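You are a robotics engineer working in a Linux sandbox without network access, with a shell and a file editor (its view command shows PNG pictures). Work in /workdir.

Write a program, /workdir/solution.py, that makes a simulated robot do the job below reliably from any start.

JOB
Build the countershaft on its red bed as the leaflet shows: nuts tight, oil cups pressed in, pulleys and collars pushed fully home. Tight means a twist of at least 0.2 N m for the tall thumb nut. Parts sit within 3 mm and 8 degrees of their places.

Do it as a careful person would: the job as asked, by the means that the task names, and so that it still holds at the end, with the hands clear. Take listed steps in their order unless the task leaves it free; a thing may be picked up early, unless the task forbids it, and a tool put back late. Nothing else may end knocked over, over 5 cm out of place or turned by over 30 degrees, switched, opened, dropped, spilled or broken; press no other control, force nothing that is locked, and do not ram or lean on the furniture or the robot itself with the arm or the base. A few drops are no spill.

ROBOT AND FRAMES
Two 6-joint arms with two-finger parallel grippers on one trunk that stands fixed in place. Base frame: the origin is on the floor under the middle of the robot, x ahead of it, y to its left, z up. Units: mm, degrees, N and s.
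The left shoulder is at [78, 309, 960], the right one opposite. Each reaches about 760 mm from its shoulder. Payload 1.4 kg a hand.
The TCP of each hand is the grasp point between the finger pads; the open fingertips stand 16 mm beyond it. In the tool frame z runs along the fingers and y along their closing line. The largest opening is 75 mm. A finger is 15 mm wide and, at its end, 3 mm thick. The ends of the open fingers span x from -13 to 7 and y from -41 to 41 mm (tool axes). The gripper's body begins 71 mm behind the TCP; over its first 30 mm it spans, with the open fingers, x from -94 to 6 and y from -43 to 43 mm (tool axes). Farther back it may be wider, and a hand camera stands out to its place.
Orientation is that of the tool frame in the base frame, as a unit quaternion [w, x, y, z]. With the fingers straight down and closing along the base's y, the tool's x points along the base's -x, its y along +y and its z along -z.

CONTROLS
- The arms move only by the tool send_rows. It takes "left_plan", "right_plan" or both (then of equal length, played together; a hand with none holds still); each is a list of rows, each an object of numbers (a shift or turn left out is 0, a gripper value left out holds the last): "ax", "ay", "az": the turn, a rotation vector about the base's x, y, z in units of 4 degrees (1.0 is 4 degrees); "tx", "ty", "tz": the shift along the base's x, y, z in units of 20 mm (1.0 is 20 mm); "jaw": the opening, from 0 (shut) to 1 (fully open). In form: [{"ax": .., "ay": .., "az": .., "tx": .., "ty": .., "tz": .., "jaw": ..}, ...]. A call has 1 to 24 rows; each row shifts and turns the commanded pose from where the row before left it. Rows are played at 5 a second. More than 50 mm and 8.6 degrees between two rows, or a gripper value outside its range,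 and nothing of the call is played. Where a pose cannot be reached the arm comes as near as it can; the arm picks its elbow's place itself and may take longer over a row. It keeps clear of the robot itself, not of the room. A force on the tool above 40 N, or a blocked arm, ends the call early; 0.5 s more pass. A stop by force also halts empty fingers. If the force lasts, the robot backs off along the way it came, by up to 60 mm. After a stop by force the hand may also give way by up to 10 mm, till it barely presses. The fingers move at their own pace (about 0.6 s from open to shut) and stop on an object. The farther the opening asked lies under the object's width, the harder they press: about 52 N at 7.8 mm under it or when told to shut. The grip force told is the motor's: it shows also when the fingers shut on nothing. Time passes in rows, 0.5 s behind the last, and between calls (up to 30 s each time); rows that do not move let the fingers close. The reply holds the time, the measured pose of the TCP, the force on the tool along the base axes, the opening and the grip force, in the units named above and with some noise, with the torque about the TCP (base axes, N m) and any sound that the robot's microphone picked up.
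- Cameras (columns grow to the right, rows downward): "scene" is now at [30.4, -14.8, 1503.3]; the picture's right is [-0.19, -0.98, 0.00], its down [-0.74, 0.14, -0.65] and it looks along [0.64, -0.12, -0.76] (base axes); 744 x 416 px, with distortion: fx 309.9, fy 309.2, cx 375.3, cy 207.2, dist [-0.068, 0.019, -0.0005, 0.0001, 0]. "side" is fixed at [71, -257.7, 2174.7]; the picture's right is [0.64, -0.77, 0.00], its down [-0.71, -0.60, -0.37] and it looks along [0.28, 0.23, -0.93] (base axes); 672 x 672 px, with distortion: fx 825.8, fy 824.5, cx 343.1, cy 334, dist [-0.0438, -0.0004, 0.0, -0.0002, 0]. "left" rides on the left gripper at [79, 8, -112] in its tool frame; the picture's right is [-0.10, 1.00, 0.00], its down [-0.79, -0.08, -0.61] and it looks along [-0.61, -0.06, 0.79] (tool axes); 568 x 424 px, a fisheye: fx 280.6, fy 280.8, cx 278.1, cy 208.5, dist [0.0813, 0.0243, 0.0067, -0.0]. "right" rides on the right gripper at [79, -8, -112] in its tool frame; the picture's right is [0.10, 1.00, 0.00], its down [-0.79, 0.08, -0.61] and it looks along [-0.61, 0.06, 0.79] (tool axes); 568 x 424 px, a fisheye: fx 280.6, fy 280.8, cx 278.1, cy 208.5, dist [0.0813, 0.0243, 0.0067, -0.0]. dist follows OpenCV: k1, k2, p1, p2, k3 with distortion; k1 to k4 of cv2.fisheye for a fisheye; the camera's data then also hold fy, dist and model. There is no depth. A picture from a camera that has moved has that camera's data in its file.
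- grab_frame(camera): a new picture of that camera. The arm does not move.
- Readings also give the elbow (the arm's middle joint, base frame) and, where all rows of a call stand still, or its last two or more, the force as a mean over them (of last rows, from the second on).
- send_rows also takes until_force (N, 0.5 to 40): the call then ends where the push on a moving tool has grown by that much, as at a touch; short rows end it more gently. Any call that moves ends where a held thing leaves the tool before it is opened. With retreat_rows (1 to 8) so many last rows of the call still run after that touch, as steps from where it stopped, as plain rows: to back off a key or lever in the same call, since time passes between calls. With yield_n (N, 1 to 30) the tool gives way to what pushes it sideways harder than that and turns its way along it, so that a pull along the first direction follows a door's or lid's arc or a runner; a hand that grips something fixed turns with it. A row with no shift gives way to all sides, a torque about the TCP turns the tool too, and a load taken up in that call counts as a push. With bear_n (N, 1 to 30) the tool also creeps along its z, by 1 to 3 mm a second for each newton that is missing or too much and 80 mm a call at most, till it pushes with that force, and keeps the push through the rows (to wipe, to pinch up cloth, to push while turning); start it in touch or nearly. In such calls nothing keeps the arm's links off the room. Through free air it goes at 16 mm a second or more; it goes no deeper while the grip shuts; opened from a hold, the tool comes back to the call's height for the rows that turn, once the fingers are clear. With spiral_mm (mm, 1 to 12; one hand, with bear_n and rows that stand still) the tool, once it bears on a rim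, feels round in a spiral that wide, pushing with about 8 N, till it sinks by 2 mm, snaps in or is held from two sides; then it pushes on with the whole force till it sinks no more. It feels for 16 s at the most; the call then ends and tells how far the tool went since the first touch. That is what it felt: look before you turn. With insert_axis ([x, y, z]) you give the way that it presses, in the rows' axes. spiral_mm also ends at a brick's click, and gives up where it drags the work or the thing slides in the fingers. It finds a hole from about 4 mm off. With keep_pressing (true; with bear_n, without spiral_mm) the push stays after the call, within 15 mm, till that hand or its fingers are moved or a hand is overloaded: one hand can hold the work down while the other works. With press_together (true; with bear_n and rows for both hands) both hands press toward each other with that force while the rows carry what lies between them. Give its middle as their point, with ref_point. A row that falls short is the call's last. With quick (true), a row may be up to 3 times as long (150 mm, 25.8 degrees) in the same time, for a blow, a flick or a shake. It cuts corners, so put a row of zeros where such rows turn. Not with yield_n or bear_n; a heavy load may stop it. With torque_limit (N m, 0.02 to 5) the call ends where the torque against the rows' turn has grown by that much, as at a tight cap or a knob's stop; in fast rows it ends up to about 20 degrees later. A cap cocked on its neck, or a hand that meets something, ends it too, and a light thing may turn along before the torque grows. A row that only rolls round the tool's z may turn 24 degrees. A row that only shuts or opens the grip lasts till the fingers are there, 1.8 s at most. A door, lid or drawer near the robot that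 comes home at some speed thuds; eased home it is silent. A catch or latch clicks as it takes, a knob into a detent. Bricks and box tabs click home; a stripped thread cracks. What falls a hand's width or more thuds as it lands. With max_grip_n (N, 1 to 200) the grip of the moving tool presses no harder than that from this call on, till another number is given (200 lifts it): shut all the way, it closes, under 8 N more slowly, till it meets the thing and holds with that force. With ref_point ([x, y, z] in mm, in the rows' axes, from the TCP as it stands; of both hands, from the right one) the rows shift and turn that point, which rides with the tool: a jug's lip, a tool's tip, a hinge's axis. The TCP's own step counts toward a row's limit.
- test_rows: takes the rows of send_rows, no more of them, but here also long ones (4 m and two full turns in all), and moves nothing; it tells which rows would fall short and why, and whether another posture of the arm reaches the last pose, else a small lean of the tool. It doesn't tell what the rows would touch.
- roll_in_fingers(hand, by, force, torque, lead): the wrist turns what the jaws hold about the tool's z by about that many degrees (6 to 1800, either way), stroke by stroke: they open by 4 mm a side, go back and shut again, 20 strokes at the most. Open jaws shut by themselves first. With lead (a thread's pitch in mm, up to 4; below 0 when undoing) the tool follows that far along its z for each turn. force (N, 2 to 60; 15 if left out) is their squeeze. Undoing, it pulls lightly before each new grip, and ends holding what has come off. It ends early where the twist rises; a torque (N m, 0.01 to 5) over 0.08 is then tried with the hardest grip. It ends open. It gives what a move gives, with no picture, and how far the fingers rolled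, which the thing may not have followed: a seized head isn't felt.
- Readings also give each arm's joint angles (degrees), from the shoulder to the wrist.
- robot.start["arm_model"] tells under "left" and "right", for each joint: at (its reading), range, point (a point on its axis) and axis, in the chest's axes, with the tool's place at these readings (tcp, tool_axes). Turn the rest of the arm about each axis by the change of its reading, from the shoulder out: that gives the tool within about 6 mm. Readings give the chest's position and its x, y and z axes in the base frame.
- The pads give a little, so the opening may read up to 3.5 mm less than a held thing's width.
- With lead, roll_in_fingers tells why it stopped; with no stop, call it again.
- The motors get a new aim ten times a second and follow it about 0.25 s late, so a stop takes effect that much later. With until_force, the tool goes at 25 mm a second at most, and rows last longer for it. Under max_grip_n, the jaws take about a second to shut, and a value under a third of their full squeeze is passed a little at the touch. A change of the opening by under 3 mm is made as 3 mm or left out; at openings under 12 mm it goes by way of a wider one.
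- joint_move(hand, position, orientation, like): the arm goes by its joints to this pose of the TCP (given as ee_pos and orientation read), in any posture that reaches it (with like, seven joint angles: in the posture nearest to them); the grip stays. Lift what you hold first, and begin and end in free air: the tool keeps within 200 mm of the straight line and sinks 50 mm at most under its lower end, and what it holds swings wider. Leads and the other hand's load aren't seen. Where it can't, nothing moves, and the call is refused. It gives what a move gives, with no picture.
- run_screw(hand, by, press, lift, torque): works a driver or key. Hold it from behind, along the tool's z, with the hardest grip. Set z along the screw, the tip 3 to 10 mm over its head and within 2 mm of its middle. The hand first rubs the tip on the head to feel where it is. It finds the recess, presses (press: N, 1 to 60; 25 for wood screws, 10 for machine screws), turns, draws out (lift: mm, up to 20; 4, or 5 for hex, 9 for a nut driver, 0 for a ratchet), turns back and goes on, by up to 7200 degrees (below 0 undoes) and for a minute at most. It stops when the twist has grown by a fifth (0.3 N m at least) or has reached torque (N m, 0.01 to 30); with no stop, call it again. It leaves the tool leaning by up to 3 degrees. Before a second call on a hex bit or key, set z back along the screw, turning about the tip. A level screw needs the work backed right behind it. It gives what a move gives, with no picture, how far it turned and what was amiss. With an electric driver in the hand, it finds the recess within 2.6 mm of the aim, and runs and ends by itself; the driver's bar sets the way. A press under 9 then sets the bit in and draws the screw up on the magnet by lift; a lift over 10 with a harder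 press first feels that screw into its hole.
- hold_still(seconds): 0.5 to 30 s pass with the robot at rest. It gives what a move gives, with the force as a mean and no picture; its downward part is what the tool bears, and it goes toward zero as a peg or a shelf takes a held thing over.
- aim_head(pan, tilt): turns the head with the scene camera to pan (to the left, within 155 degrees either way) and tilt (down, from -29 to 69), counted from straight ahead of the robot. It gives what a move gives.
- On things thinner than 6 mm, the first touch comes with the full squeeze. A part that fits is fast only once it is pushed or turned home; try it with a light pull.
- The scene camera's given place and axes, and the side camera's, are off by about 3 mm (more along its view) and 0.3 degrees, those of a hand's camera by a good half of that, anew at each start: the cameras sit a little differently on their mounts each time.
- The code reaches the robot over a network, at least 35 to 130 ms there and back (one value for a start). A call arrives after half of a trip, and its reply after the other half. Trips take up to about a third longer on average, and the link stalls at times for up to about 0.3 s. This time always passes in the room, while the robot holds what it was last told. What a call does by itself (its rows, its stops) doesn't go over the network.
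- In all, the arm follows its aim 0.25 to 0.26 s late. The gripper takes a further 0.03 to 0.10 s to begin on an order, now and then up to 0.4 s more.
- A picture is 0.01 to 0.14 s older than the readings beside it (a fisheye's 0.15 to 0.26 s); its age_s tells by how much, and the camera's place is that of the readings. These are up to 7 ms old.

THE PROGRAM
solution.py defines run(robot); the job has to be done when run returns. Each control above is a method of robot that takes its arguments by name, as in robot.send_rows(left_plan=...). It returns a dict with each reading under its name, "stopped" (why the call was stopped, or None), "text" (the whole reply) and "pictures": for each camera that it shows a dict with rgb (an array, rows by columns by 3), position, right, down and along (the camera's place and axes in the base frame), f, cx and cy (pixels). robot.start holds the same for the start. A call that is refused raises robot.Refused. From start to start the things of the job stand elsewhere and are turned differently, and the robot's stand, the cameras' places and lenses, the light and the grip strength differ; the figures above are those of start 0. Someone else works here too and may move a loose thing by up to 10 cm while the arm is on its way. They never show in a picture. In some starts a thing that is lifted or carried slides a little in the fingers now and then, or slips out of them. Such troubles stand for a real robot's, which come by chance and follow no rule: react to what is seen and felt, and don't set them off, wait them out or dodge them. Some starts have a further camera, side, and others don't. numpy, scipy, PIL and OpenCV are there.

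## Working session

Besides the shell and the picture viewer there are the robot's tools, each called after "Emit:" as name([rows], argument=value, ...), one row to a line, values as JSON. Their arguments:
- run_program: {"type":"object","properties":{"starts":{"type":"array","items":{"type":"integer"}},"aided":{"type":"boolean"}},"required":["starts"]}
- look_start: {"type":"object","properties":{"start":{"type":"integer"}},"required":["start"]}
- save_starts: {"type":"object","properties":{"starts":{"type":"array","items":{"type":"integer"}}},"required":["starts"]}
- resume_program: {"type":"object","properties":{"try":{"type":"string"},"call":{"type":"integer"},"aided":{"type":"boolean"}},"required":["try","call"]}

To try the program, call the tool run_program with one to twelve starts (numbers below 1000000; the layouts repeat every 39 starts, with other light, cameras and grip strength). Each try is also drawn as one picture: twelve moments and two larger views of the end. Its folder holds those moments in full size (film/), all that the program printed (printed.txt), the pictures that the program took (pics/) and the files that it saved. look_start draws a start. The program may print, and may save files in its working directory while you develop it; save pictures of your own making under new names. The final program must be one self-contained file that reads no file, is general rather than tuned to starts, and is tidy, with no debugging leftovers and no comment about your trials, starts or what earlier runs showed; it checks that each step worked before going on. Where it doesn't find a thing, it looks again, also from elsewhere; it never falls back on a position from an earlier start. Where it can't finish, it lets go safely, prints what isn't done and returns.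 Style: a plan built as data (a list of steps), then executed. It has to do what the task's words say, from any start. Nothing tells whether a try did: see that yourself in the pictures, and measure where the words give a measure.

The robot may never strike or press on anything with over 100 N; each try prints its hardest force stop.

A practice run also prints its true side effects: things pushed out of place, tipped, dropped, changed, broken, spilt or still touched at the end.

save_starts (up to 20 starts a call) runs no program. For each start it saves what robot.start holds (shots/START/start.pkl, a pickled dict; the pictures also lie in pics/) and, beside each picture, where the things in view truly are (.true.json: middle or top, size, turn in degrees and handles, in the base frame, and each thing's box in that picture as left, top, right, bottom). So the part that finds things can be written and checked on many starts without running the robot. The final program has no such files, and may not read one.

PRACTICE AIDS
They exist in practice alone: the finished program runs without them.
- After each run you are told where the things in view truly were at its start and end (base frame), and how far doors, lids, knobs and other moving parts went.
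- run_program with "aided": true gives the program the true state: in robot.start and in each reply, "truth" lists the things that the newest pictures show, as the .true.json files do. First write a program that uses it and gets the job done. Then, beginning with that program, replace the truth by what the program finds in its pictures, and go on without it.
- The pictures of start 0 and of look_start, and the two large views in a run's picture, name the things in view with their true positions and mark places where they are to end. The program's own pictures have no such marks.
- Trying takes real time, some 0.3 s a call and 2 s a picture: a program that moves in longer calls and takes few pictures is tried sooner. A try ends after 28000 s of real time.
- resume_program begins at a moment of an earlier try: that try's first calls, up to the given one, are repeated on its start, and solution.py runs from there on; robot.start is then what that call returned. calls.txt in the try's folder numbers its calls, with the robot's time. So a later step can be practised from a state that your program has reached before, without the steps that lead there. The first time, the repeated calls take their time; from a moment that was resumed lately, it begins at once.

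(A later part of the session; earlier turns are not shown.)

```bash
cd /workdir && wc -l src/*.py && cat mk.sh && cat x8.py && cat x21.py && cat dev.py xc.py
```

```text
   196 src/a_math.py
   197 src/b_shapes.py
   260 src/c_vision.py
   237 src/d_arm.py
    91 src/e_kinds.py
   194 src/f_world.py
   140 src/g_routes.py
   287 src/h_moves.py
   282 src/i_steps.py
   112 src/j_plan.py
  1996 total
#!/bin/bash
cd /workdir; cat src/[a-x]_*.py dev.py xc.py $1 > solution.py; python3 -m py_compile solution.py
def run(robot): go(setup(robot))
# full plan with provoked drops (development only)
DROPS = 4
_travel = travel
def run(robot):
    b = setup(robot)
    rng = np.random.default_rng(int(abs(robot.start['left_ee_pos'][0]) * 10 + abs(robot.start['right_ee_pos'][1]) * 1000))
    chosen = set(rng.choice([k for k in range(18)], DROPS, replace=False).tolist()); _print('drops', sorted(chosen)); state = dict(armed=False)
    class R(Counted):
        def send_rows(s, **kw):
            (key, rows), = kw.items(); arm = b.arms[key[:-5]]
            way = np.cumsum([20 * np.hypot(r['tx'], r['ty']) for r in rows])
            if state['armed'] and arm.held and way[-1] > 60:
                state['armed'] = False; k = int(np.searchsorted(way, way[-1] * rng.uniform(.25, 1)))
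                rows = [dict(r) for r in rows[:k + 2]]
                while len(rows) < k + 5: rows.append({'tx': 0.})
                rows[k]['jaw'] = min(1, (arm.opening + 14) / 75); rows[k + 2]['jaw'] = 0.
                reply = Counted.__getattr__(s, 'send_rows')(**{key: rows[:24]})
                return dict(reply, stopped='DROPPED')
            return Counted.__getattr__(s, 'send_rows')(**kw)
    b.robot.__class__ = R
    for k, step in enumerate(PLAN):
        state['armed'] = k in chosen
        if not persist(b, step.name, lambda attempt: perform(b, step, attempt)):
            _print('GAVE UP', step.name)
            if k < 7: break
            persist(b, 'clear', lambda attempt: leave(b))
            for kind in missing(b).elements(): b.things.append(Thing(kind, shift(2000, 0, 0))); b.placed['x%d' % len(b.things)] = b.things[-1]
            if k > 12: break
        checkpoint(b, 's%d' % k)
    go(b, 0, 0)
TRIES = 5


# ------------- DEV ONLY
import pickle, time
TILT = False; T0 = time.time()
np.set_printoptions(precision=2, suppress=True, linewidth=200)
_print = print; _log = open('log.txt', 'w', buffering=1)
def print(*a): _print(*a, file=_log)
class Counted:
    def __init__(s, robot, n=0): s.r, s.start, s.Refused, s.n, s.pics = robot, robot.start, robot.Refused, n, 0
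    def __getattr__(s, k):
        def call(**kw):
            s.n += 1; r = getattr(s.r, k)(**kw); s.last = r
            odd = [l for l in r['text'].split('\n') if l and not l.startswith(('left_', 'right_', 'chest', 'head', 'clock', 'left joints', 'right joints', 'truth'))]
            if odd and k != 'grab_frame': print('   !', k, [l[:300] for l in odd])
            s.truth = r.get('truth', None) or s.__dict__.get('truth'); s.clock = r.get('clock', s.__dict__.get('clock'))
            return r
        return call
def overlay(picture, things, name):
    im = cv2.resize(picture.rgb[:290 if picture.fisheye else None, :, ::-1].astype(np.uint8), None, fx=3, fy=3, interpolation=cv2.INTER_CUBIC)
    solids = [picture.solid(t) for t in things]
    for k, (s, M) in enumerate(solids):
        if norm(apply(M, s.centre)) - s.radius > 330: continue
        p = picture.outline(s, M, [o for o in solids[:k] + solids[k + 1:] if norm(o[1][:3, 3] - M[:3, 3]) < o[0].radius + s.radius + 30], 4)[0]
        if len(p):
            for u, v in picture.project(p): cv2.circle(im, (int((u + .5) * 48 - 8), int((v + .5) * 48 - 8)), 10, (255, 255, 0), -1, cv2.LINE_AA, 4)
    cv2.imwrite(name, im[::-1, ::-1], [cv2.IMWRITE_JPEG_QUALITY, 85])
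def truths(r):
    tr = r.get('truth') or []; return tr['things'] if isinstance(tr, dict) else tr
_glance, _check = Bench.glance, Bench.check_grip
def glance(self, arm):
    T0 = arm.tool
    pre = dict(things=[(t.kind, t.T, t.slack, t.pivot) for t in self.things], held=arm.held and (arm.held.kind, arm.grip), tool=arm.tool, mount=arm.mount, q=arm.q, order=arm.order, pull=arm.pull, opening=arm.opening, hand=arm.hand, load=arm.load, call=self.robot.n + 1, reply={k: v for k, v in arm.reply.items() if k not in ('pictures', 'truth', 'text')})
    picture, bare = _glance(self, arm); self.robot.pics += 1
    shot = dict(self.robot.last['pictures'][arm.hand]); shot['rgb'] = cv2.imencode('.png', shot['rgb'])[1]; tr = truths(self.robot.last)
    pickle.dump(dict(pre, shot=shot, after=arm.tool, match=picture.match, truth=tr), open(f'l{self.robot.pics}.pkl', 'wb'))
    print(f'  look {self.robot.pics} c{self.robot.n} {arm.hand[0]} m{picture.match:.2f} d', gap(T0, arm.tool).round(1), 'p %.1f' % arm.pull[0])
    if TILT and tr: print('      tilts', [(round(x['centre'][1]), round(x['centre'][2]), x['tilt']) for x in tr if 'shell' in x['name'] and x['centre'][2] > 785])
    if not arm.held: overlay(picture, self.things, f'o{self.robot.pics}.jpg')
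    return picture, bare
def check_grip(self, arm, picture, slack):
    g0 = arm.carried; _check(self, arm, picture, slack); tr = truths(self.robot.last); t = arm.held; o = ''
    if tr:
        bed = [x for x in tr if 'bed' in x['name']]; off = np.array(bed[0]['centre']) - self.placed['bed'].middle if bed else self.__dict__.get('off', 0); self.off = off
        x = min(tr, key=lambda x: norm(x['centre'] - t.middle - off)); o = 'true-est', (x['centre'] - t.middle - off).round(1), x['tilt']
    print('    held %.2f' % t.match, gap(g0, arm.carried).round(1), *o)
    overlay(picture, self.things + [t], f'o{self.robot.pics}.jpg')
Bench.glance, Bench.check_grip = glance, check_grip
def dev_trouble(b, name, e):
    _print('TROUBLE', name, 'c', b.robot.n, 'look', b.robot.pics, str(e)[:90]); checkpoint(b, 't%d' % b.robot.n)
def checkpoint(b, name):
    r = b.robot; st = {k: v for k, v in b.__dict__.items() if k != 'robot'}
    def plain(o, memo):
        if isinstance(o, (Thing, Arm, Chain)):
            if id(o) not in memo:
                memo[id(o)] = d = {'__c': type(o).__name__}
                d.update({k: plain(v, memo) for k, v in o.__dict__.items() if k not in ('robot', 'shape', 'reply')})
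            return memo[id(o)]
        if isinstance(o, dict): return {k: plain(v, memo) for k, v in o.items()}
        if type(o) in (list, tuple): return type(o)(plain(v, memo) for v in o)
        return o
    pickle.dump((r.n, r.pics, plain(st, {})), open(name + '.ck', 'wb')); print('CHECKPOINT', name, 'call', r.n, 'clock', r.clock, 'real', round(time.time() - T0))
def restore(robot, path):
    n, pics, st = pickle.load(open(path, 'rb')); r = Counted(robot, n); r.pics = pics; memo = {}
    def back(o):
        if isinstance(o, dict) and '__c' in o:
            if id(o) not in memo:
                memo[id(o)] = x = object.__new__(globals()[o['__c']])
                x.__dict__.update({k: back(v) for k, v in o.items() if k != '__c'})
                if o['__c'] == 'Thing': x.shape = SHAPES[x.kind]
                if o['__c'] == 'Arm': x.robot = r
            return memo[id(o)]
        if isinstance(o, dict): return {k: back(v) for k, v in o.items()}
        if isinstance(o, (list, tuple)): return type(o)(back(v) for v in o)
        return o
    b = object.__new__(Bench); b.__dict__.update(back(st)); b.robot = r
    return b
def resync(b):
    for a in b.arms.values(): a.note(b.robot.start); a.jump(a.chain.at(a.q+a.lag.mean(0)))
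def report(b):
    r=truths(b.robot.grab_frame(camera='scene'))
    bed=[x for x in r if 'bed' in x['name']]
    if bed:
        B=inv(shift(*bed[0]['centre'][:2],740)@turn(z=bed[0]['yaw']+90))
        for x in r: print('  T',x['name'],apply(B,x['centre']).round(1),x['yaw']-bed[0]['yaw'],x['tilt'])
def go(b,first=0,last=None):
    for k,step in list(enumerate(PLAN))[first:last]:
        if not persist(b,step.name,lambda attempt: perform(b,step,attempt)): _print('GAVE UP',step.name); break
        checkpoint(b,'s%d'%k)
    persist(b,'clear',lambda attempt: leave(b)); report(b); _print('end: real',round(time.time()-T0),'cpu',round(time.process_time()),'calls',b.robot.n,'pics',b.robot.pics,'MB',__import__('resource').getrusage(0).ru_maxrss//1000)
def setup(robot):
    b=Bench(Counted(robot))
    if not persist(b,'stock',lambda attempt: take_stock(b)): return
    print('missing',missing(b)); checkpoint(b,'stock'); return b
```

```bash
cd /workdir && cat src/e_kinds.py src/g_routes.py
```

```text
# ---------------------------------------------------------------- how the parts lie and how they are held

# `twins` turn a thing into itself. `kit` lists how it is laid out: its attitude, its height over the ground and
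# what holds it there. `rests` list how else it may lie: its attitude, and the turns from there at which it may
# be let go to end up so.
Kind = collections.namedtuple('Kind', 'material twins kit weight holds rests', defaults=(0, (), ()))
Hold = collections.namedtuple('Hold', 'cost width T')
LEVEL, ROUND = np.eye(4), range(-180, 180, 5)


def about(axis, angles):
    return np.array([turn(**{axis: a}) for a in angles])


def pinch(point, axes, short=0.):
    """The tool's pose with its fingertips so far short of a point."""
    return shift(*point) @ axes @ shift(z=-TIP - short)


def fan(width, point, short, cost=0., tilts=ROUND, yaw=0.):
    """Holds that lean more or less about the closing line."""
    return [Hold(cost, width, pinch(point, aim(t, yaw), short)) for t in tilts]


def stem(material, weight, width, height, holder, lift, lean):
    """A round part that stands upright and is held by its head."""
    rests = [(turn(x=90), about('x', (-30, 0, 30))), (turn(x=lean), []), (turn(x=180), about('x', (-25, 0)))]
    return Kind(material, about('z', range(0, 360, 15)), [(LEVEL, lift, holder)], weight,
                fan(width, (0, 0, height), -5) + fan(width, (0, 0, height), -2.5, 2), rests)


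def ring(kind, material, weight, short):
    """A ring that stands on its edge and is held by its faces, or else by its rim."""
    radius, half, _ = SHAPES[kind].corners.max(0)
    holds = fan(2 * half, (0, 0, 0), short, tilts=(0, 5)) if short else []
    for depth, cost in ((7, 0), (5, 1), (2.5, 3)):
        holds += fan(2 * radius, (0, half - 1.2, 0), -min(depth, radius - 8), cost + 8 * bool(short), range(0, 181, 10), -90)
    return Kind(material, WHEEL, [(LEVEL, .3, 'chocks')], weight, holds,
                [(turn(x=90), about('x', (0, 20))), (LEVEL, about('x', (-10, 0, 10)))])


def cap_holds():
    """By the hump's ends; upside down by an ear's ends; on its side by an ear's top and bottom."""
    holds = fan(28, (0, 0, 19), -4, 4)
    for side in (-1, 0, 1):
        holds += fan(28, (11 * side, 0, 0), 19.5, 2.75 * abs(side), range(-69, 70, 3))
    for x in (-STUD, STUD):
        holds += fan(28, (x, 0, 5), -3, 6, range(120, 241, 10))
        holds += [Hold(6, EAR, turn(x=-90) @ pinch((x, -EAR / 2, 8), aim(*lean), -3)) for lean in grid(range(-45, 46, 15), (0, 180))]
    return holds


HALF_TURN, TOPPLE = about('z', (0, 180)), about('x', (-42, 42))
WHEEL = (about('y', range(0, 360, 10))[:, None] @ HALF_TURN).reshape(-1, 4, 4)
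KINDS = {
    'bed': Kind('red', HALF_TURN, [(LEVEL, 0, None)]),
    'tray': Kind('wood', HALF_TURN, [(LEVEL, 0, None)]),
    'rest': Kind('wood', HALF_TURN, [(LEVEL, 0, None)]),
    'shell': Kind('bronze', HALF_TURN, [(LEVEL, 4.4, 'blocks'), (turn(y=180), 0, None)], .3,
                  fan(34.8, (0, 0, -13), -.5, tilts=range(-90, 91, 3)) + fan(34.8, (0, 0, 0), 13.2, tilts=range(117, 244, 3))
                  + fan(35, (0, 0, -2), -5, 6, yaw=90) + fan(35, (0, 0, -2.5), 0, 8, range(165, 196, 5), 90),
                  [(LEVEL, [*about('y', (0, 50, 95)), *TOPPLE]), (turn(y=180), [*about('y', (0, 35)), *TOPPLE]),
                   (turn(x=90), about('x', (-12, 0, 12)))]),
    'cap': Kind('red', HALF_TURN, [(LEVEL, 0, None)], 1.2, cap_holds(),
                [(LEVEL, [LEVEL, *TOPPLE]), (turn(x=90), about('x', (0, 35))), (turn(y=180), [])]),
    'shaft': Kind('steel', WHEEL, [(LEVEL, 10.5, None)], 5, fan(24, (0, 0, 0), -8, tilts=range(-45, 46, 15), yaw=90),
                  [(LEVEL, [])]),
    'nut': stem('black', .4, 24.6, 23, 'peg', 0, 73.4),
    'oil cup': stem('brass', .2, 16.5, 20, 'socket', 2, 80),
    'spacer': ring('spacer', 'brass', .3, None),
    'collar': ring('collar', 'black', .5, 11.),
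    'vee pulley': ring('vee pulley', 'steel', 2.5, 13.),
    'flanged pulley': ring('flanged pulley', 'steel', 3.2, 13.),
}


def standing(kind, axes, lift=0.):
    """The pose of a thing in an attitude with its middle over the origin and its lowest point at a height."""
    x, y, _ = apply(axes, SHAPES[kind].centre)
    return shift(-x, -y, lift - apply(axes, SHAPES[kind].corners)[:, 2].min()) @ axes


def headings(kind, axes, step):
    """The turns about the upright that make a thing in an attitude look different."""
    turns = []
    for yaw in about('z', np.arange(-90, 270, step)):
        if all(angle_between(yaw @ axes, other @ axes @ KINDS[kind].twins).min() > 6 for other in turns):
            turns.append(yaw)
    return turns


# ---------------------------------------------------------------- choosing a hand, a hold and a route

SPARE, TIGHT = 14., 7.
LENS = np.array([79, 0, -112, 1])
# The part is taken at the pose `start` in the hold given, with the fingers wider open than it by `spare`. If it cannot
# go to its seat so, it is set down at `stop`.
Route = collections.namedtuple('Route', 'score arm thing start hold spare stop')


def hand_points(opening):
    """Points on the fingers, the gripper's body, the camera and the wrist, and the berth that each needs."""
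    at = np.r_[np.linspace(0, 2, 7), np.linspace(2.5, 6, 8), 7]
    z, front, thickness, back = (np.interp(at, range(len(FINGER)), column) for column in FINGER.T)
    fingers = [np.c_[front + share * (back - front), side * (opening / 2 + t * thickness), z]
               for side in (-1, 1) for share, t in ((0, 0), (0, 1), (.3, 0), (.3, 1), (.65, 0), (.65, .8), (1, 0), (1, .6))]
    body = grid(np.linspace(-94, 6, 7), np.linspace(-43, 43, 7), (-71, -100))
    camera = [(x, y, z) for x, z in ((62, -112), (79, -95), (96, -112), (79, -135)) for y in (-21, 0, 21)]
    wrist = [np.c_[arc(45, 0, 330, 12, (-44, 0)), np.full(12, z)] for z in (-135, -170, -205)]
    points = np.vstack([*fingers, body, camera, *wrist])
    return points, np.interp(points[:, 2], (-50, -15), (6, 0))


def rate(bench, arm, poses, openings, wanted, moves=(), without=None):
    """Scores tool poses by the arm's ease there and after each of the moves, and by the hand's berth."""
    scores = np.min([arm.body.ease(move @ poses) for move in (LEVEL, *moves)], 0)
    openings = np.broadcast_to(openings, len(poses))
    for opening in np.unique(openings):
        rows = (scores > NEVER) & (openings == opening)
        points, berth = hand_points(opening)
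        clear = (bench.distance(apply(poses[rows], points), without) - berth).min(1)
        scores[rows] += np.where(clear > 0, 2 * np.minimum(clear - wanted, 0), NEVER)
    return scores


def suit(bench, arm, thing, T, spare, wanted, moves=(shift(z=70),), among=True):
    """The tool's poses, by twin and hold, on a part at the pose T, and their scores. Steep fingers are best."""
    _, widths, holds = map(np.array, zip(*KINDS[thing.kind].holds))
    poses = (T @ KINDS[thing.kind].twins)[:, None] @ holds
    tilts = np.degrees(np.arccos(-poses[..., 2, 2].clip(-1, 1)))
    scores, steep = np.full(tilts.shape, NEVER), (tilts < 68) & (poses[..., 2, :] @ LENS > BENCH + 10) & among
    if steep.any():
        scores[steep] = rate(bench, arm, poses[steep], (widths + 0 * tilts)[steep] + spare, wanted, moves, thing)
    return poses, scores - tilts / 15 - 3 * poses[..., 2, 0].clip(0)


def free_spots(bench, thing):
    """Flat and free places before each arm and between them, and which arms they serve."""
    ground = Relief([t for t in bench.things + bench.holders if t is not thing]).chart(2)
    heights = ground[..., 2]
    flat = (ndimage.morphological_gradient(heights, 3) < 1) & (heights < BENCH + 13)
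    room = 2 * ndimage.distance_transform_edt(np.pad(flat, 1))[1:-1, 1:-1]
    middle = bench.placed['bed'].middle[1]
    for x, side in ((450, 1), (520, 1), (450, 0), (450, -1), (520, -1)):
        scores = np.where(room > 22, room.clip(0, 34) - norm((ground[..., :2] - (x, middle + 230 * side)) / (4, 10)), NEVER)
        yield ground.reshape(-1, 3)[scores.argmax()], [arm for arm in bench.arms.values() if arm.side * side >= 0]


def resting_place(bench, arm, thing, hold):
    """The best free place for an arm to set a thing down in the attitude that it has."""
    lying = standing(thing.kind, pose(axes=thing.T[:3, :3]))
    places = np.array([shift(*point) @ yaw @ lying for point, _ in free_spots(bench, thing) for yaw in about('z', range(0, 360, 15))])
    room = bench.distance(apply(shift(z=4) @ places, thing.shape.corners), thing).min(1)
    return places[np.argmax(rate(bench, arm, places @ hold.T, hold.width + 10, 6, without=thing) + 5 * room)]


def stops(bench, thing, ends):
    """For each arm and hold, the best way to go on by setting the part down and taking it anew: its score, and the
    part's pose as it is let go. `ends` are each arm's scores for the holds at the seat."""
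    kind, picks, drops = KINDS[thing.kind], [], {arm: [] for arm in ends}
    costs = np.array([hold.cost for hold in kind.holds])
    for (point, arms), (axes, tips) in itertools.product(free_spots(bench, thing), kind.rests):
        for yaw in headings(thing.kind, axes, 45) if len(tips) else ():
            lying = shift(*point) @ yaw @ standing(thing.kind, axes)
            if bench.distance(apply(shift(z=4) @ lying, thing.shape.corners), thing).min() > 2:
                for arm, tip in itertools.product(arms, tips):
                    T = shift(*point) @ yaw @ standing(thing.kind, tip @ axes)
                    scores = suit(bench, arm, thing, T, 10, 2)[1] - angle_between(tip, LEVEL) / 20
                    drops[arm].append((len(picks), scores.max(0), T @ kind.twins[scores.argmax(0)]))
                picks.append({arm: suit(bench, arm, thing, lying, SPARE, 4)[1].max(0) - costs for arm in arms})
    values, onward = dict(ends), {}
    for _ in range(3 * bool(picks)):
        worth = [max((scores + values[arm]).max() for arm, scores in pick.items()) - 10 for pick in picks]
        for arm in filter(drops.get, ends):
            scores = np.array([worth[k] + there for k, there, _ in drops[arm]])
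            onward[arm] = scores.max(0), [drops[arm][k][2][h] for h, k in enumerate(scores.argmax(0))]
            values[arm] = np.maximum(ends[arm], onward[arm][0])
    return onward


def fetches(bench, thing, whim):
    """Routes that only bring a part out to a free place, held in any way that will do."""
    options = grid(range(10, 61, 5), range(-110, 111, 10), range(-60, 61, 15), (-5, -2))
    poses = np.array([pinch(thing.middle, aim(*lean), short) for *lean, short in options])
    spans = (apply(thing.T, thing.shape.corners) - thing.middle) @ poses[:, :3, 1].T
    poses[:, :3, 3] += poses[:, :3, 1] * (spans.min(0) + spans.max(0))[:, None] / 2
    widths = 2 * np.ceil(np.ptp(spans, axis=0) / 2)
    costs = widths / 2 + 25 * np.abs(poses[:, 2, 1]) + options[:, 3] + whim * np.random.default_rng(whim).random(len(poses))
    for arm in bench.arms.values():
        scores = rate(bench, arm, poses, widths + TIGHT, 3, [shift(z=70)], thing) - np.where(widths + TIGHT < OPEN, costs, np.inf)
        if scores.max() > NEVER:
            hold = Hold(0, widths[scores.argmax()], inv(thing.T) @ poses[scores.argmax()])
            yield Route(scores.max(), arm, thing, thing.T, hold, TIGHT, resting_place(bench, arm, thing, hold))


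def choose_route(bench, seat, whim):
    """The best route for one of the loose parts that fit a seat. With some whim, one of the better ones."""
    things = bench.loose(seat.step.kind)
    if not things:
        raise Trouble(f'no {seat.step.kind} is to be found')
    kind, routes = KINDS[seat.step.kind], []
    costs = np.array([hold.cost for hold in kind.holds]) + whim * np.random.default_rng(whim).random(len(kind.holds))

    def offer(arm, thing, onward, ends, tools):
        """Adds the best way of an arm to take a thing and bring it to the end that belongs to the hold."""
        across = max(0, -arm.side * (thing.middle - seat.at()[:3, 3])[1]) + max(0, -arm.side * seat.step.at[1, 3])
        for spare in (SPARE, TIGHT):
            poses, scores = suit(bench, arm, thing, thing.T, spare, 4, among=onward > NEVER)
            scores = scores + onward - costs - angle_between(poses, tools) / 40 - across / 50 - (SPARE - spare)
            twin, h = np.unravel_index(scores.argmax(), scores.shape)
            hold = kind.holds[h]._replace(T=inv(ends[h]) @ tools[h])
            if scores[twin, h] > NEVER:
                routes.append(Route(scores[twin, h], arm, thing, poses[twin, h] @ inv(hold.T), hold, spare, ends[h]))

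    ends, holds = {}, np.array([hold.T for hold in kind.holds])
    for arm in bench.arms.values():
        seated = min(things, key=lambda t: norm(t.middle - seat.at()[:3, 3]))
        poses, scores = suit(bench, arm, seated, seat.at(seat.step.rest), 4, 2, seat.moves())
        ends[arm] = scores.max(0)
        for thing in things:
            offer(arm, thing, ends[arm], [seat.at(seat.step.rest)] * len(holds), poses[scores.argmax(0), range(len(holds))])
    routes = [route._replace(stop=None) for route in routes]
    for thing in () if routes else things:
        for arm, (onward, places) in stops(bench, thing, ends).items():
            offer(arm, thing, onward, places, np.array(places) @ holds)
    routes = routes or [route for thing in things for route in fetches(bench, thing, whim)]
    if not routes:
        raise Trouble(f'no hand can take the {seat.step.kind} to its place')
    return max(routes, key=lambda route: route.score)
```

```bash
cd /workdir && cat src/h_moves.py src/j_plan.py
```

```text
# ---------------------------------------------------------------- moving about and looking round

# How a tray is looked at: how far ahead and outward of its middle, from how far, and the tool's tilt and yaw.
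TRAY_VIEWS = ((-20, 0, 260, 20, 30), (45, 0, 260, 30, 0), (20, 40, 250, 25, -30), (-60, 40, 230, 25, -30))


def bulk(arm, opening):
    """Points on the hand and on what it holds."""
    return np.vstack([hand_points(opening)[0]] + ([apply(arm.grip, arm.held.shape.points)] if arm.held else []))


def uncovered(bench, T, points):
    """The nearest pose, back along the fingers, in which no point of the hand is under the shaft or what is on it."""
    roof = Relief([t for t in bench.placed.values() if KINDS[t.kind].twins is WHEEL], 5)
    poses = np.array([T @ shift(z=-back) for back in range(0, 101, 10)])
    swept = apply(poses, points)
    return poses[((roof.under(swept) > BENCH) & (swept[..., 2] < BENCH + AXIS - 10)).any(1).argmin()]


def travel(bench, arm, goal, opening=None):
    """Goes up, across over everything, and down to a pose. The other arm makes way first."""
    if bench.busy not in (None, arm):
        park(bench)
    bench.busy, points = arm, bulk(arm, max(arm.opening, opening or 0))
    arm.recentre()
    start, end = uncovered(bench, arm.tool, points), uncovered(bench, goal, points)
    if apart(arm.tool, start) > 5:
        arm.move(start, pace=12, free=False)
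    relief, floor = Relief(bench.things + bench.holders, 6), BENCH + 70 * bool(missing(bench))
    count = 3 + int(apart(start, end) / 8)
    poses = np.array([arm.body.at(q) for q in np.linspace(arm.joints, arm.posture(end), count)])
    swept = apply(poses, points)
    clear = (poses[:, 2, 3] + (relief.under(swept).clip(floor) - swept[..., 2]).max(1)).max() + 14
    poses[:, 2, 3] = np.maximum(clear, np.linspace(poses[0, 2, 3], end[2, 3], count))
    if clear > arm.tool[2, 3] + 5:
        arm.move(poses[0], pace=25)
    if apart(poses[-1], goal) > 5:
        arm.move(*poses[1:], opening=opening)
        arm.move(end, goal, pace=25)
    else:
        arm.move(*poses[1:-1], goal, opening=opening)


def parking(arm):
    return shift(390, 420 * arm.side, 930) @ aim(15)


def park(bench):
    if bench.busy:
        travel(bench, bench.busy, parking(bench.busy))
        bench.busy = None


def survey(bench, point, distance=210, tilt=0, aside=0, arm=None):
    """Looks at a point past the open fingers, as nearly from the distance and the direction given as will do."""
    arm = arm or bench.arms['left' if point[1] > bench.placed['bed'].middle[1] else 'right']
    yaw = np.degrees(np.arctan2(*(point - arm.chain.points[0])[1::-1])) / 2
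    options = grid(range(0, 61, 5), range(-60, 61, 10), range(0, 81, 20))
    poses = np.array([shift(*point) @ aim(t, yaw + a) @ shift(.3 * (distance + d) - 79, 0, 112 - .95 * (distance + d))
                      for t, a, d in options])
    scores = rate(bench, arm, poses, OPEN, 12) - np.abs(options - (tilt, aside * arm.side, 0)) @ (.1, .05, .05)
    scores[poses[:, 2, 3] < BENCH + 100 * bool(missing(bench))] = NEVER
    travel(bench, arm, poses[scores.argmax()], OPEN)
    return bench.glance(arm)[0]


def missing(bench):
    """How many parts of each kind are not accounted for."""
    known = bench.things + [arm.held for arm in bench.arms.values() if arm.held]
    return collections.Counter(step.kind for step in PLAN) - collections.Counter(t.kind for t in known)


def furniture(bench):
    """The bed, the trays and the shaft's rest as the head's camera shows them, and its picture."""
    park(bench)
    for pan, tilt in ((0, 54), (12, 48), (-12, 60)):
        bench.robot.aim_head(pan=pan, tilt=tilt)
        scene, picture = Scene(), Picture(bench.robot.grab_frame(camera='scene')['pictures']['scene'])
        for kind, count in FURNITURE.items():
            scene.identify([picture], {kind: count})
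        if len(scene.things) == sum(FURNITURE.values()):
            break
    return scene, picture


def settle(bench, pictures):
    """Moves the trays and the rest to where some nearer pictures show them best."""
    changes = grid(range(-10, 11), range(-45, 46), [0], [0], [0], np.arange(-4.5, 5, 1.5))
    for _ in range(2):
        for piece in bench.all('rest', 'tray'):
            views = [(p, bench.blockers(p, piece)) for p in pictures if norm(p.T[:3, 3] - piece.middle) < 420]
            guesses = [piece] + [seek(picture, [piece], changes, blockers)[0] for picture, blockers in views]
            piece.T = max((refine(guess, views) for guess in guesses), key=lambda t: t.match).T
        for picture in pictures:
            fit(picture, bench.things, [], CAMERA)


def take_stock(bench):
    """Finds the furniture from the head, and then, from the hands, the parts as they are laid out on it."""
    for arm in bench.arms.values():
        arm.jump(parking(arm))
    bench.things, bench.holders, pictures = furniture(bench)[0].things, [], []
    if not bench.all('bed'):
        raise Trouble('the bed is not in sight')
    bed = bench.placed['bed'] = bench.all('bed')[0]
    bed.T = max(bed.T @ HALF_TURN, key=lambda T: T[0, 0])
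    for arm in bench.arms.values():
        arm.trained, overviews = False, []
        front = np.mean([t.middle for t in bench.all('rest', 'bed') + bench.all('rest')], 0) * (1, 1, 0) + BENCH * UP
        for point, distance, tilt in ((bed.middle + (0, 90 * arm.side, -40), 300, 20), (front, 250, 25)):
            overviews.append(survey(bench, point, distance, tilt, -10, arm))
            arm.trained |= overviews[-1].match > 0
        if not arm.trained:
            raise Trouble(f'the {arm.hand} hand does not see what the head saw')
        settle(bench, [p for p in overviews if p.match])
        pictures.append(overviews[-1])
        for tray, (x, y, *view) in itertools.product(bench.all('tray'), TRAY_VIEWS):
            if (tray.middle - bed.middle)[1] * arm.side > 0:
                pictures.append(survey(bench, tray.middle + (x, y * arm.side, 0), *view, arm))
    pictures = [p for p in pictures if p.match]
    for thing in bench.identify(pictures, missing(bench)):
        if thing.holder:
            below = Relief(bench.all(*FURNITURE)).under(thing.middle)
            bench.holders.append(Thing(thing.holder, shift(*thing.middle[:2], below) @ turn(z=heading(thing.T))))
    for picture in pictures:
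        fit(picture, bench.near(picture.T[:3, 3], 330), [], CAMERA)
    for thing in bench.things:
        thing.loosen(STILL)
    if missing(bench):
        search(bench)


def follow_furniture(bench):
    """Checks from the head whether a piece of furniture was moved, and takes along what is on it."""
    scene, picture = furniture(bench)
    for piece in bench.all(*FURNITURE):
        found = min(scene.all(piece.kind), key=lambda t: norm(t.middle - piece.middle), default=piece)
        T = min(found.T @ HALF_TURN, key=lambda T: angle_between(T, piece.T))
        change = gap(piece.T, T)
        print('  furniture', piece.kind, change.round(1))  #D
        if (12 < norm(change[:3]) or 12 < abs(change[5])) and norm(change[:3]) < 160:
            if not Scene().evidence([picture], piece) > Scene().evidence([picture], found) - .25:
                move, size = T @ inv(piece.T), piece.shape.corners.max(0)[:2]
                riders = [t for t in bench.things + bench.holders if (np.abs(apply(inv(piece.T), t.middle)[:2]) < size).all()]
                for thing in set(riders + list(bench.placed.values()) * (piece.kind == 'bed')):
                    thing.T = move @ thing.T


def search(bench):
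    """Checks the loose parts round the place that is in doubt, and looks farther afield for any that are missing."""
    first = bench.placed['bed'].middle if bench.doubtful is None else bench.doubtful
    spots = grid((450, 560, 670), range(-360, 481, 120), [BENCH])
    for point in [np.r_[first[:2], BENCH + 20], *spots[np.argsort(norm(spots - first))]]:
        picture = survey(bench, point, 230)
        for thing in bench.loose() * bool(picture.match):
            if norm(thing.middle - point) < 150 and bench.evidence([picture], thing) < .9:
                print('  gone', thing.kind, thing.middle, bench.evidence([picture], thing))  #D
                bench.lose(thing)
        hints = bench.candidates(picture, missing(bench), True)
        for aside in (35, -35):
            if hints and missing(bench):
                second = survey(bench, hints[0].middle, 200, 35, aside, bench.busy)
                for thing in bench.identify([picture, second], missing(bench), True):
                    thing.loosen(STILL)
                    hints = [t for t in hints if norm(t.middle - thing.middle) > 25]
        if not missing(bench):
            break
    bench.doubtful = None


# ---------------------------------------------------------------- taking and placing

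def take(bench, route):
    """Grips a thing and lifts it a little."""
    arm, thing, hold = route.arm, route.thing, route.hold
    thing.T = route.start
    thing.loosen(STILL)
    travel(bench, arm, thing.T @ hold.T @ shift(z=-35), hold.width + route.spare)
    picture = bench.look(arm)
    thing.loosen((1, 1, .1, .2, .2, 1.5))
    blockers, span = bench.blockers(picture, thing), np.arange(-7, 7.1)
    there = refine(thing, [(picture, blockers)])
    aside = seek(picture, [thing], grid(span, span, [0], [0], [0], range(-12, 13, 3)), blockers)[0]
    print('  found', round(there.match, 2), gap(thing.T, there.T).round(1), round(aside.match, 2), gap(thing.T, aside.T).round(1))  #D
    if max(there.match, aside.match) > .4:
        thing.T = aside.T if aside.match > there.match + .05 else there.T
    elif len(picture.outline(*picture.solid(thing), blockers)[0]) > 25:
        bench.lose(thing)
        raise Trouble(f'the {thing.kind} is no longer where it was')
    thing.loosen((.4, .4, .1, .1, .1, .5))
    arm.move(thing.T @ hold.T @ shift(z=-2.5), pace=12, free=False)
    bench.look(arm)
    arm.reach(thing.T @ hold.T, across=1.5, upright=1)
    print('  take', thing.kind, gap(arm.tool, thing.T @ hold.T).round(1), 'c', bench.robot.n)  #D
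    arm.jaws(0)
    thing.loosen(STILL)
    bare = bench.glance(arm)[1]
    bench.lose(thing)
    if arm.opening < 4 or route.stop is None and abs(arm.opening + 1 - hold.width) > 2.5:
        raise Trouble(f'the fingers missed the {thing.kind}')
    pads = shift(z=PAD)
    off = untwist(inv(arm.tool @ pads) @ thing.T @ hold.T @ pads)
    print('  opening', arm.opening, arm.reply[arm.hand + '_finger_force'], 'off', off.round(1))  #D
    arm.grip = pads @ twist(off * (1, 0, 1, 0, 1, 0)) @ inv(hold.T @ pads)
    arm.held, arm.width, arm.source, arm.load, bench.doubtful = thing, arm.opening, thing.T, KINDS[thing.kind].weight, None
    bench.check_grip(arm, bare, (.7, .2, .1, .2, .3, .2))
    clear = uncovered(bench, arm.tool, bulk(arm, arm.opening))
    arm.move(clear, shift(z=30) @ clear, pace=12, free=False)
    bench.look(arm, (.2, .15, .7, .3, 1.5, .3))


def let_go(bench, arm, spare=10):
    thing, arm.held, arm.load = arm.held, None, 0.
    thing.T = arm.carried
    thing.loosen(STILL)
    bench.things.append(thing)
    arm.jaws(arm.opening + spare)


def withdraw(arm):
    """Draws the fingers back the way that they point, or else upward."""
    goals = arm.tool @ shift(z=-35), shift(z=35) @ arm.tool
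    arm.move(max(goals, key=lambda T: arm.body.ease(T) > NEVER), pace=12, free=False)


def set_down(bench, arm, T):
    """Lowers the held thing to a pose and lets go. How it then lies is in doubt."""
    travel(bench, arm, shift(z=12) @ T @ inv(arm.grip))
    bench.glance(arm)
    arm.reach(shift(z=3) @ T @ inv(arm.grip), arm.grip[:3, 3])
    arm.move(T @ inv(arm.grip), pace=6, free=False)
    arm.press(-2 * UP, arm.carried[:3, 3], (.5, 1, 1))
    bench.doubtful = T[:3, 3]
    let_go(bench, arm)
    withdraw(arm)


def peck(bench, arm, seat, aside=0., depth=3.2, force=3., tries=16):
    """Brings the held thing in past its rim by a depth. No joint turns back within a stroke, so strokes repeat well,
    and each is corrected by where the last one ended. After misses they spread out round the aim."""
    def joints(out, across=0.):
        return arm.posture(pose(aside + across) @ seat.at(out) @ inv(arm.grip))

    def offset():
        out, across = seat.offset(arm.carried)
        return out - rim, across - aside

    rim, way = seat.step.rim, seat.way
    sense = np.where(joints(rim - 3) < joints(rim + 3), -1, 1)
    plane = np.array([unit(np.cross(way, [1, 0, 0])), unit(np.cross(way, np.cross(way, [1, 0, 0])))])
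    fix, misses = np.zeros(3), 0
    for attempt in range(tries):
        near = joints(rim + 4, fix)
        far = near - sense * np.maximum(sense * (near - joints(rim + 16, fix)), .8)
        if attempt:
            back = shift(*(-way * max(9 - offset()[0], 1))) @ arm.tool
            arm.move(back, arm.body.at(far), pace=12, free=False)
        else:
            travel(bench, arm, arm.body.at(far))
        if not attempt or misses % 3 == 2:
            bench.look(arm)
            if rate(bench, arm, seat.at(seat.step.rest + 1.5)[None] @ inv(arm.grip), arm.opening, 0)[0] == NEVER:
                raise Trouble(f'the {arm.held.kind} has shifted too far in the fingers')
        target = .5 * np.sqrt(max(misses - 1, 0)) * np.array([np.cos(2.4 * misses), np.sin(2.4 * misses)]) @ plane
        near = joints(rim + 4, fix + target)
        lead = arm.lead([near - sense, near])[0] - near
        arm.send([far + (near - far) * share + lead for share in (.25, .5, .7, .85, .95, 1, 1)])
        out, across = offset()
        print('  air %.1f' % out, across, target)  #D
        if norm(across - target) < 1.1 + .1 * attempt:
            arm.send([q + lead for q in np.linspace(near, joints(rim + 4 - out - depth / 2, fix + target), 4)[1:]])
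            start, point = arm.order, arm.carried[:3, 3]
            arm.press(force * way, point)
            if offset()[0] > -depth - .8:
                arm.press(force * way, point, (1.3, 1.6, 2, 2, 1), start)
            bench.look(arm)
            out, touch = offset()
            print('  peck', attempt, round(out, 1), touch, 'part', gap(seat.at(), arm.carried))  #D
            if out < -depth:
                bench.placed[seat.step.name] = arm.held
                return
            across, misses = (across + touch) / 2, misses + 1
        fix -= .8 * (across - target)
    arm.move(shift(*(-12 * way)) @ arm.tool, pace=12, free=False)
    raise Trouble(f'the {arm.held.kind} does not go in')


# ---------------------------------------------------------------- the plan

# A part's seat is the pose `at` in the frame of its base. It comes in from the side `out`, meets the seat's rim
# at `rim`, and the hand has to bring it as near as `rest`. `put` does that; `finish` does the rest and checks it.
Step = collections.namedtuple('Step', 'name kind base at out rim rest put finish')
STACKS = {'left': ('spacer', 'vee pulley', 'collar'), 'right': ('flanged pulley', 'collar')}
TRIES = 8


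def bearing_steps(name, kind, rim, axes=LEVEL):
    return [Step(f'{side} {name}', kind, 'bed', shift(0, s * PEDESTAL, AXIS) @ axes, UP, rim, 0, lay, check_seated)
            for side, s in SIDES.items()]


def nut_step(side, row, x):
    at = shift(x, SIDES[side] * PEDESTAL, AXIS + EAR)
    return Step(f'{side} {row} nut', 'nut', 'bed', at, UP, STUD_TOP - AXIS - EAR, 7.4, start_thread, tighten)


def cup_step(side):
    return Step(f'{side} oil cup', 'oil cup', f'{side} cap', shift(z=CAP_TOP - 7), UP, 7, 0, set_cup, check_cup)


def ring_step(side, kind):
    widths = [round(np.ptp(SHAPES[k].corners[:, 1]) + .3) for k in STACKS[side][:STACKS[side].index(kind) + 1]]
    at = turn(z=90 - 90 * SIDES[side]) @ shift(y=SHOULDER + sum(widths) - widths[-1] / 2)
    rim = SHAFT_END - SHOULDER - sum(widths[:-1])
    return Step(f'{side} {kind}', kind, 'shaft', at, at[:3, 1], rim, rim - 8, slide_on, push_home)


PLAN = [
    *bearing_steps('lower shell', 'shell', 10.2),
    Step('shaft', 'shaft', 'bed', shift(z=AXIS - .6), UP, 7, 0, lay, check_seated),
    *bearing_steps('upper shell', 'shell', 6.3, turn(y=180)),
    *bearing_steps('cap', 'cap', STUD_TOP - AXIS),
    *(nut_step(side, row, x) for side in SIDES for row, x in (('rear', STUD), ('front', -STUD))),
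    *(cup_step(side) for side in SIDES),
    ring_step('left', 'spacer'),
    ring_step('left', 'vee pulley'),
    ring_step('right', 'flanged pulley'),
    ring_step('left', 'collar'),
    ring_step('right', 'collar'),
]


def perform(bench, step, whim):
    seat = Seat(bench, step)
    for _ in range(6):
        if step.name not in bench.placed and (bench.doubtful is not None or not bench.loose(step.kind)):
            recover(bench, seat)
        if step.name in bench.placed:
            return step.finish(bench, seat)
        route = choose_route(bench, seat, whim)
        print('==', step.name, route.arm.hand, 'score %.1f' % route.score, route.thing.middle, 'z', (route.start @ route.hold.T)[:3, 2], (seat.at() @ route.hold.T)[:3, 2], 'stop', None if route.stop is None else route.stop[:3, 3], 'c', bench.robot.n, 't', bench.robot.clock)  #D
        take(bench, route)
        if route.stop is None:
            step.put(bench, route.arm, seat)
        else:
            set_down(bench, route.arm, route.stop)
    raise Trouble(f'the {step.kind} does not come to lie so that it can be fitted')


def clear_hand(bench):
    """Gets the hand that is at work empty and clear. A part on its way goes back, or else to a free spot."""
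    arm = bench.busy
    if arm.held and arm.emptied:
        arm.held.T = arm.carried
        bench.lose(arm.held)
        arm.held = None
    if arm.held is None:
        arm.load = 0.
        arm.jaws(arm.opening + 10)
    elif arm.held in bench.placed.values():
        let_go(bench, arm)
    else:
        arm.held.T = arm.carried
        back = rate(bench, arm, arm.source[None] @ inv(arm.grip), arm.opening + TIGHT, 0)[0] > NEVER
        return set_down(bench, arm, arm.source if back else resting_place(bench, arm, arm.held, Hold(0, arm.opening, inv(arm.grip))))
    withdraw(arm)


def persist(bench, name, action):
    """Does an action, and after a trouble clears the hand, checks the furniture and tries anew."""
    for attempt in range(TRIES):
        try:
            if attempt and bench.busy:
                clear_hand(bench)
            if attempt:
                follow_furniture(bench)
            action(attempt)
            return True
        except (Trouble, bench.robot.Refused) as trouble:
            print(f'{name}: {trouble}')
            dev_trouble(bench, name, trouble)  #D
    return False


def leave(bench):
    if bench.busy and (bench.busy.held or bench.busy.opening < OPEN / 2):
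        clear_hand(bench)
    park(bench)


def run(robot):
    bench, todo = Bench(robot), list(PLAN)
    if persist(bench, 'taking stock', lambda attempt: take_stock(bench)):
        while todo and persist(bench, todo[0].name, lambda attempt: perform(bench, todo[0], attempt)):
            todo.pop(0)
    persist(bench, 'clearing the hands', lambda attempt: leave(bench))
    print('Not done: ' + ', '.join(step.name for step in todo) if todo else 'The countershaft is built.')
```

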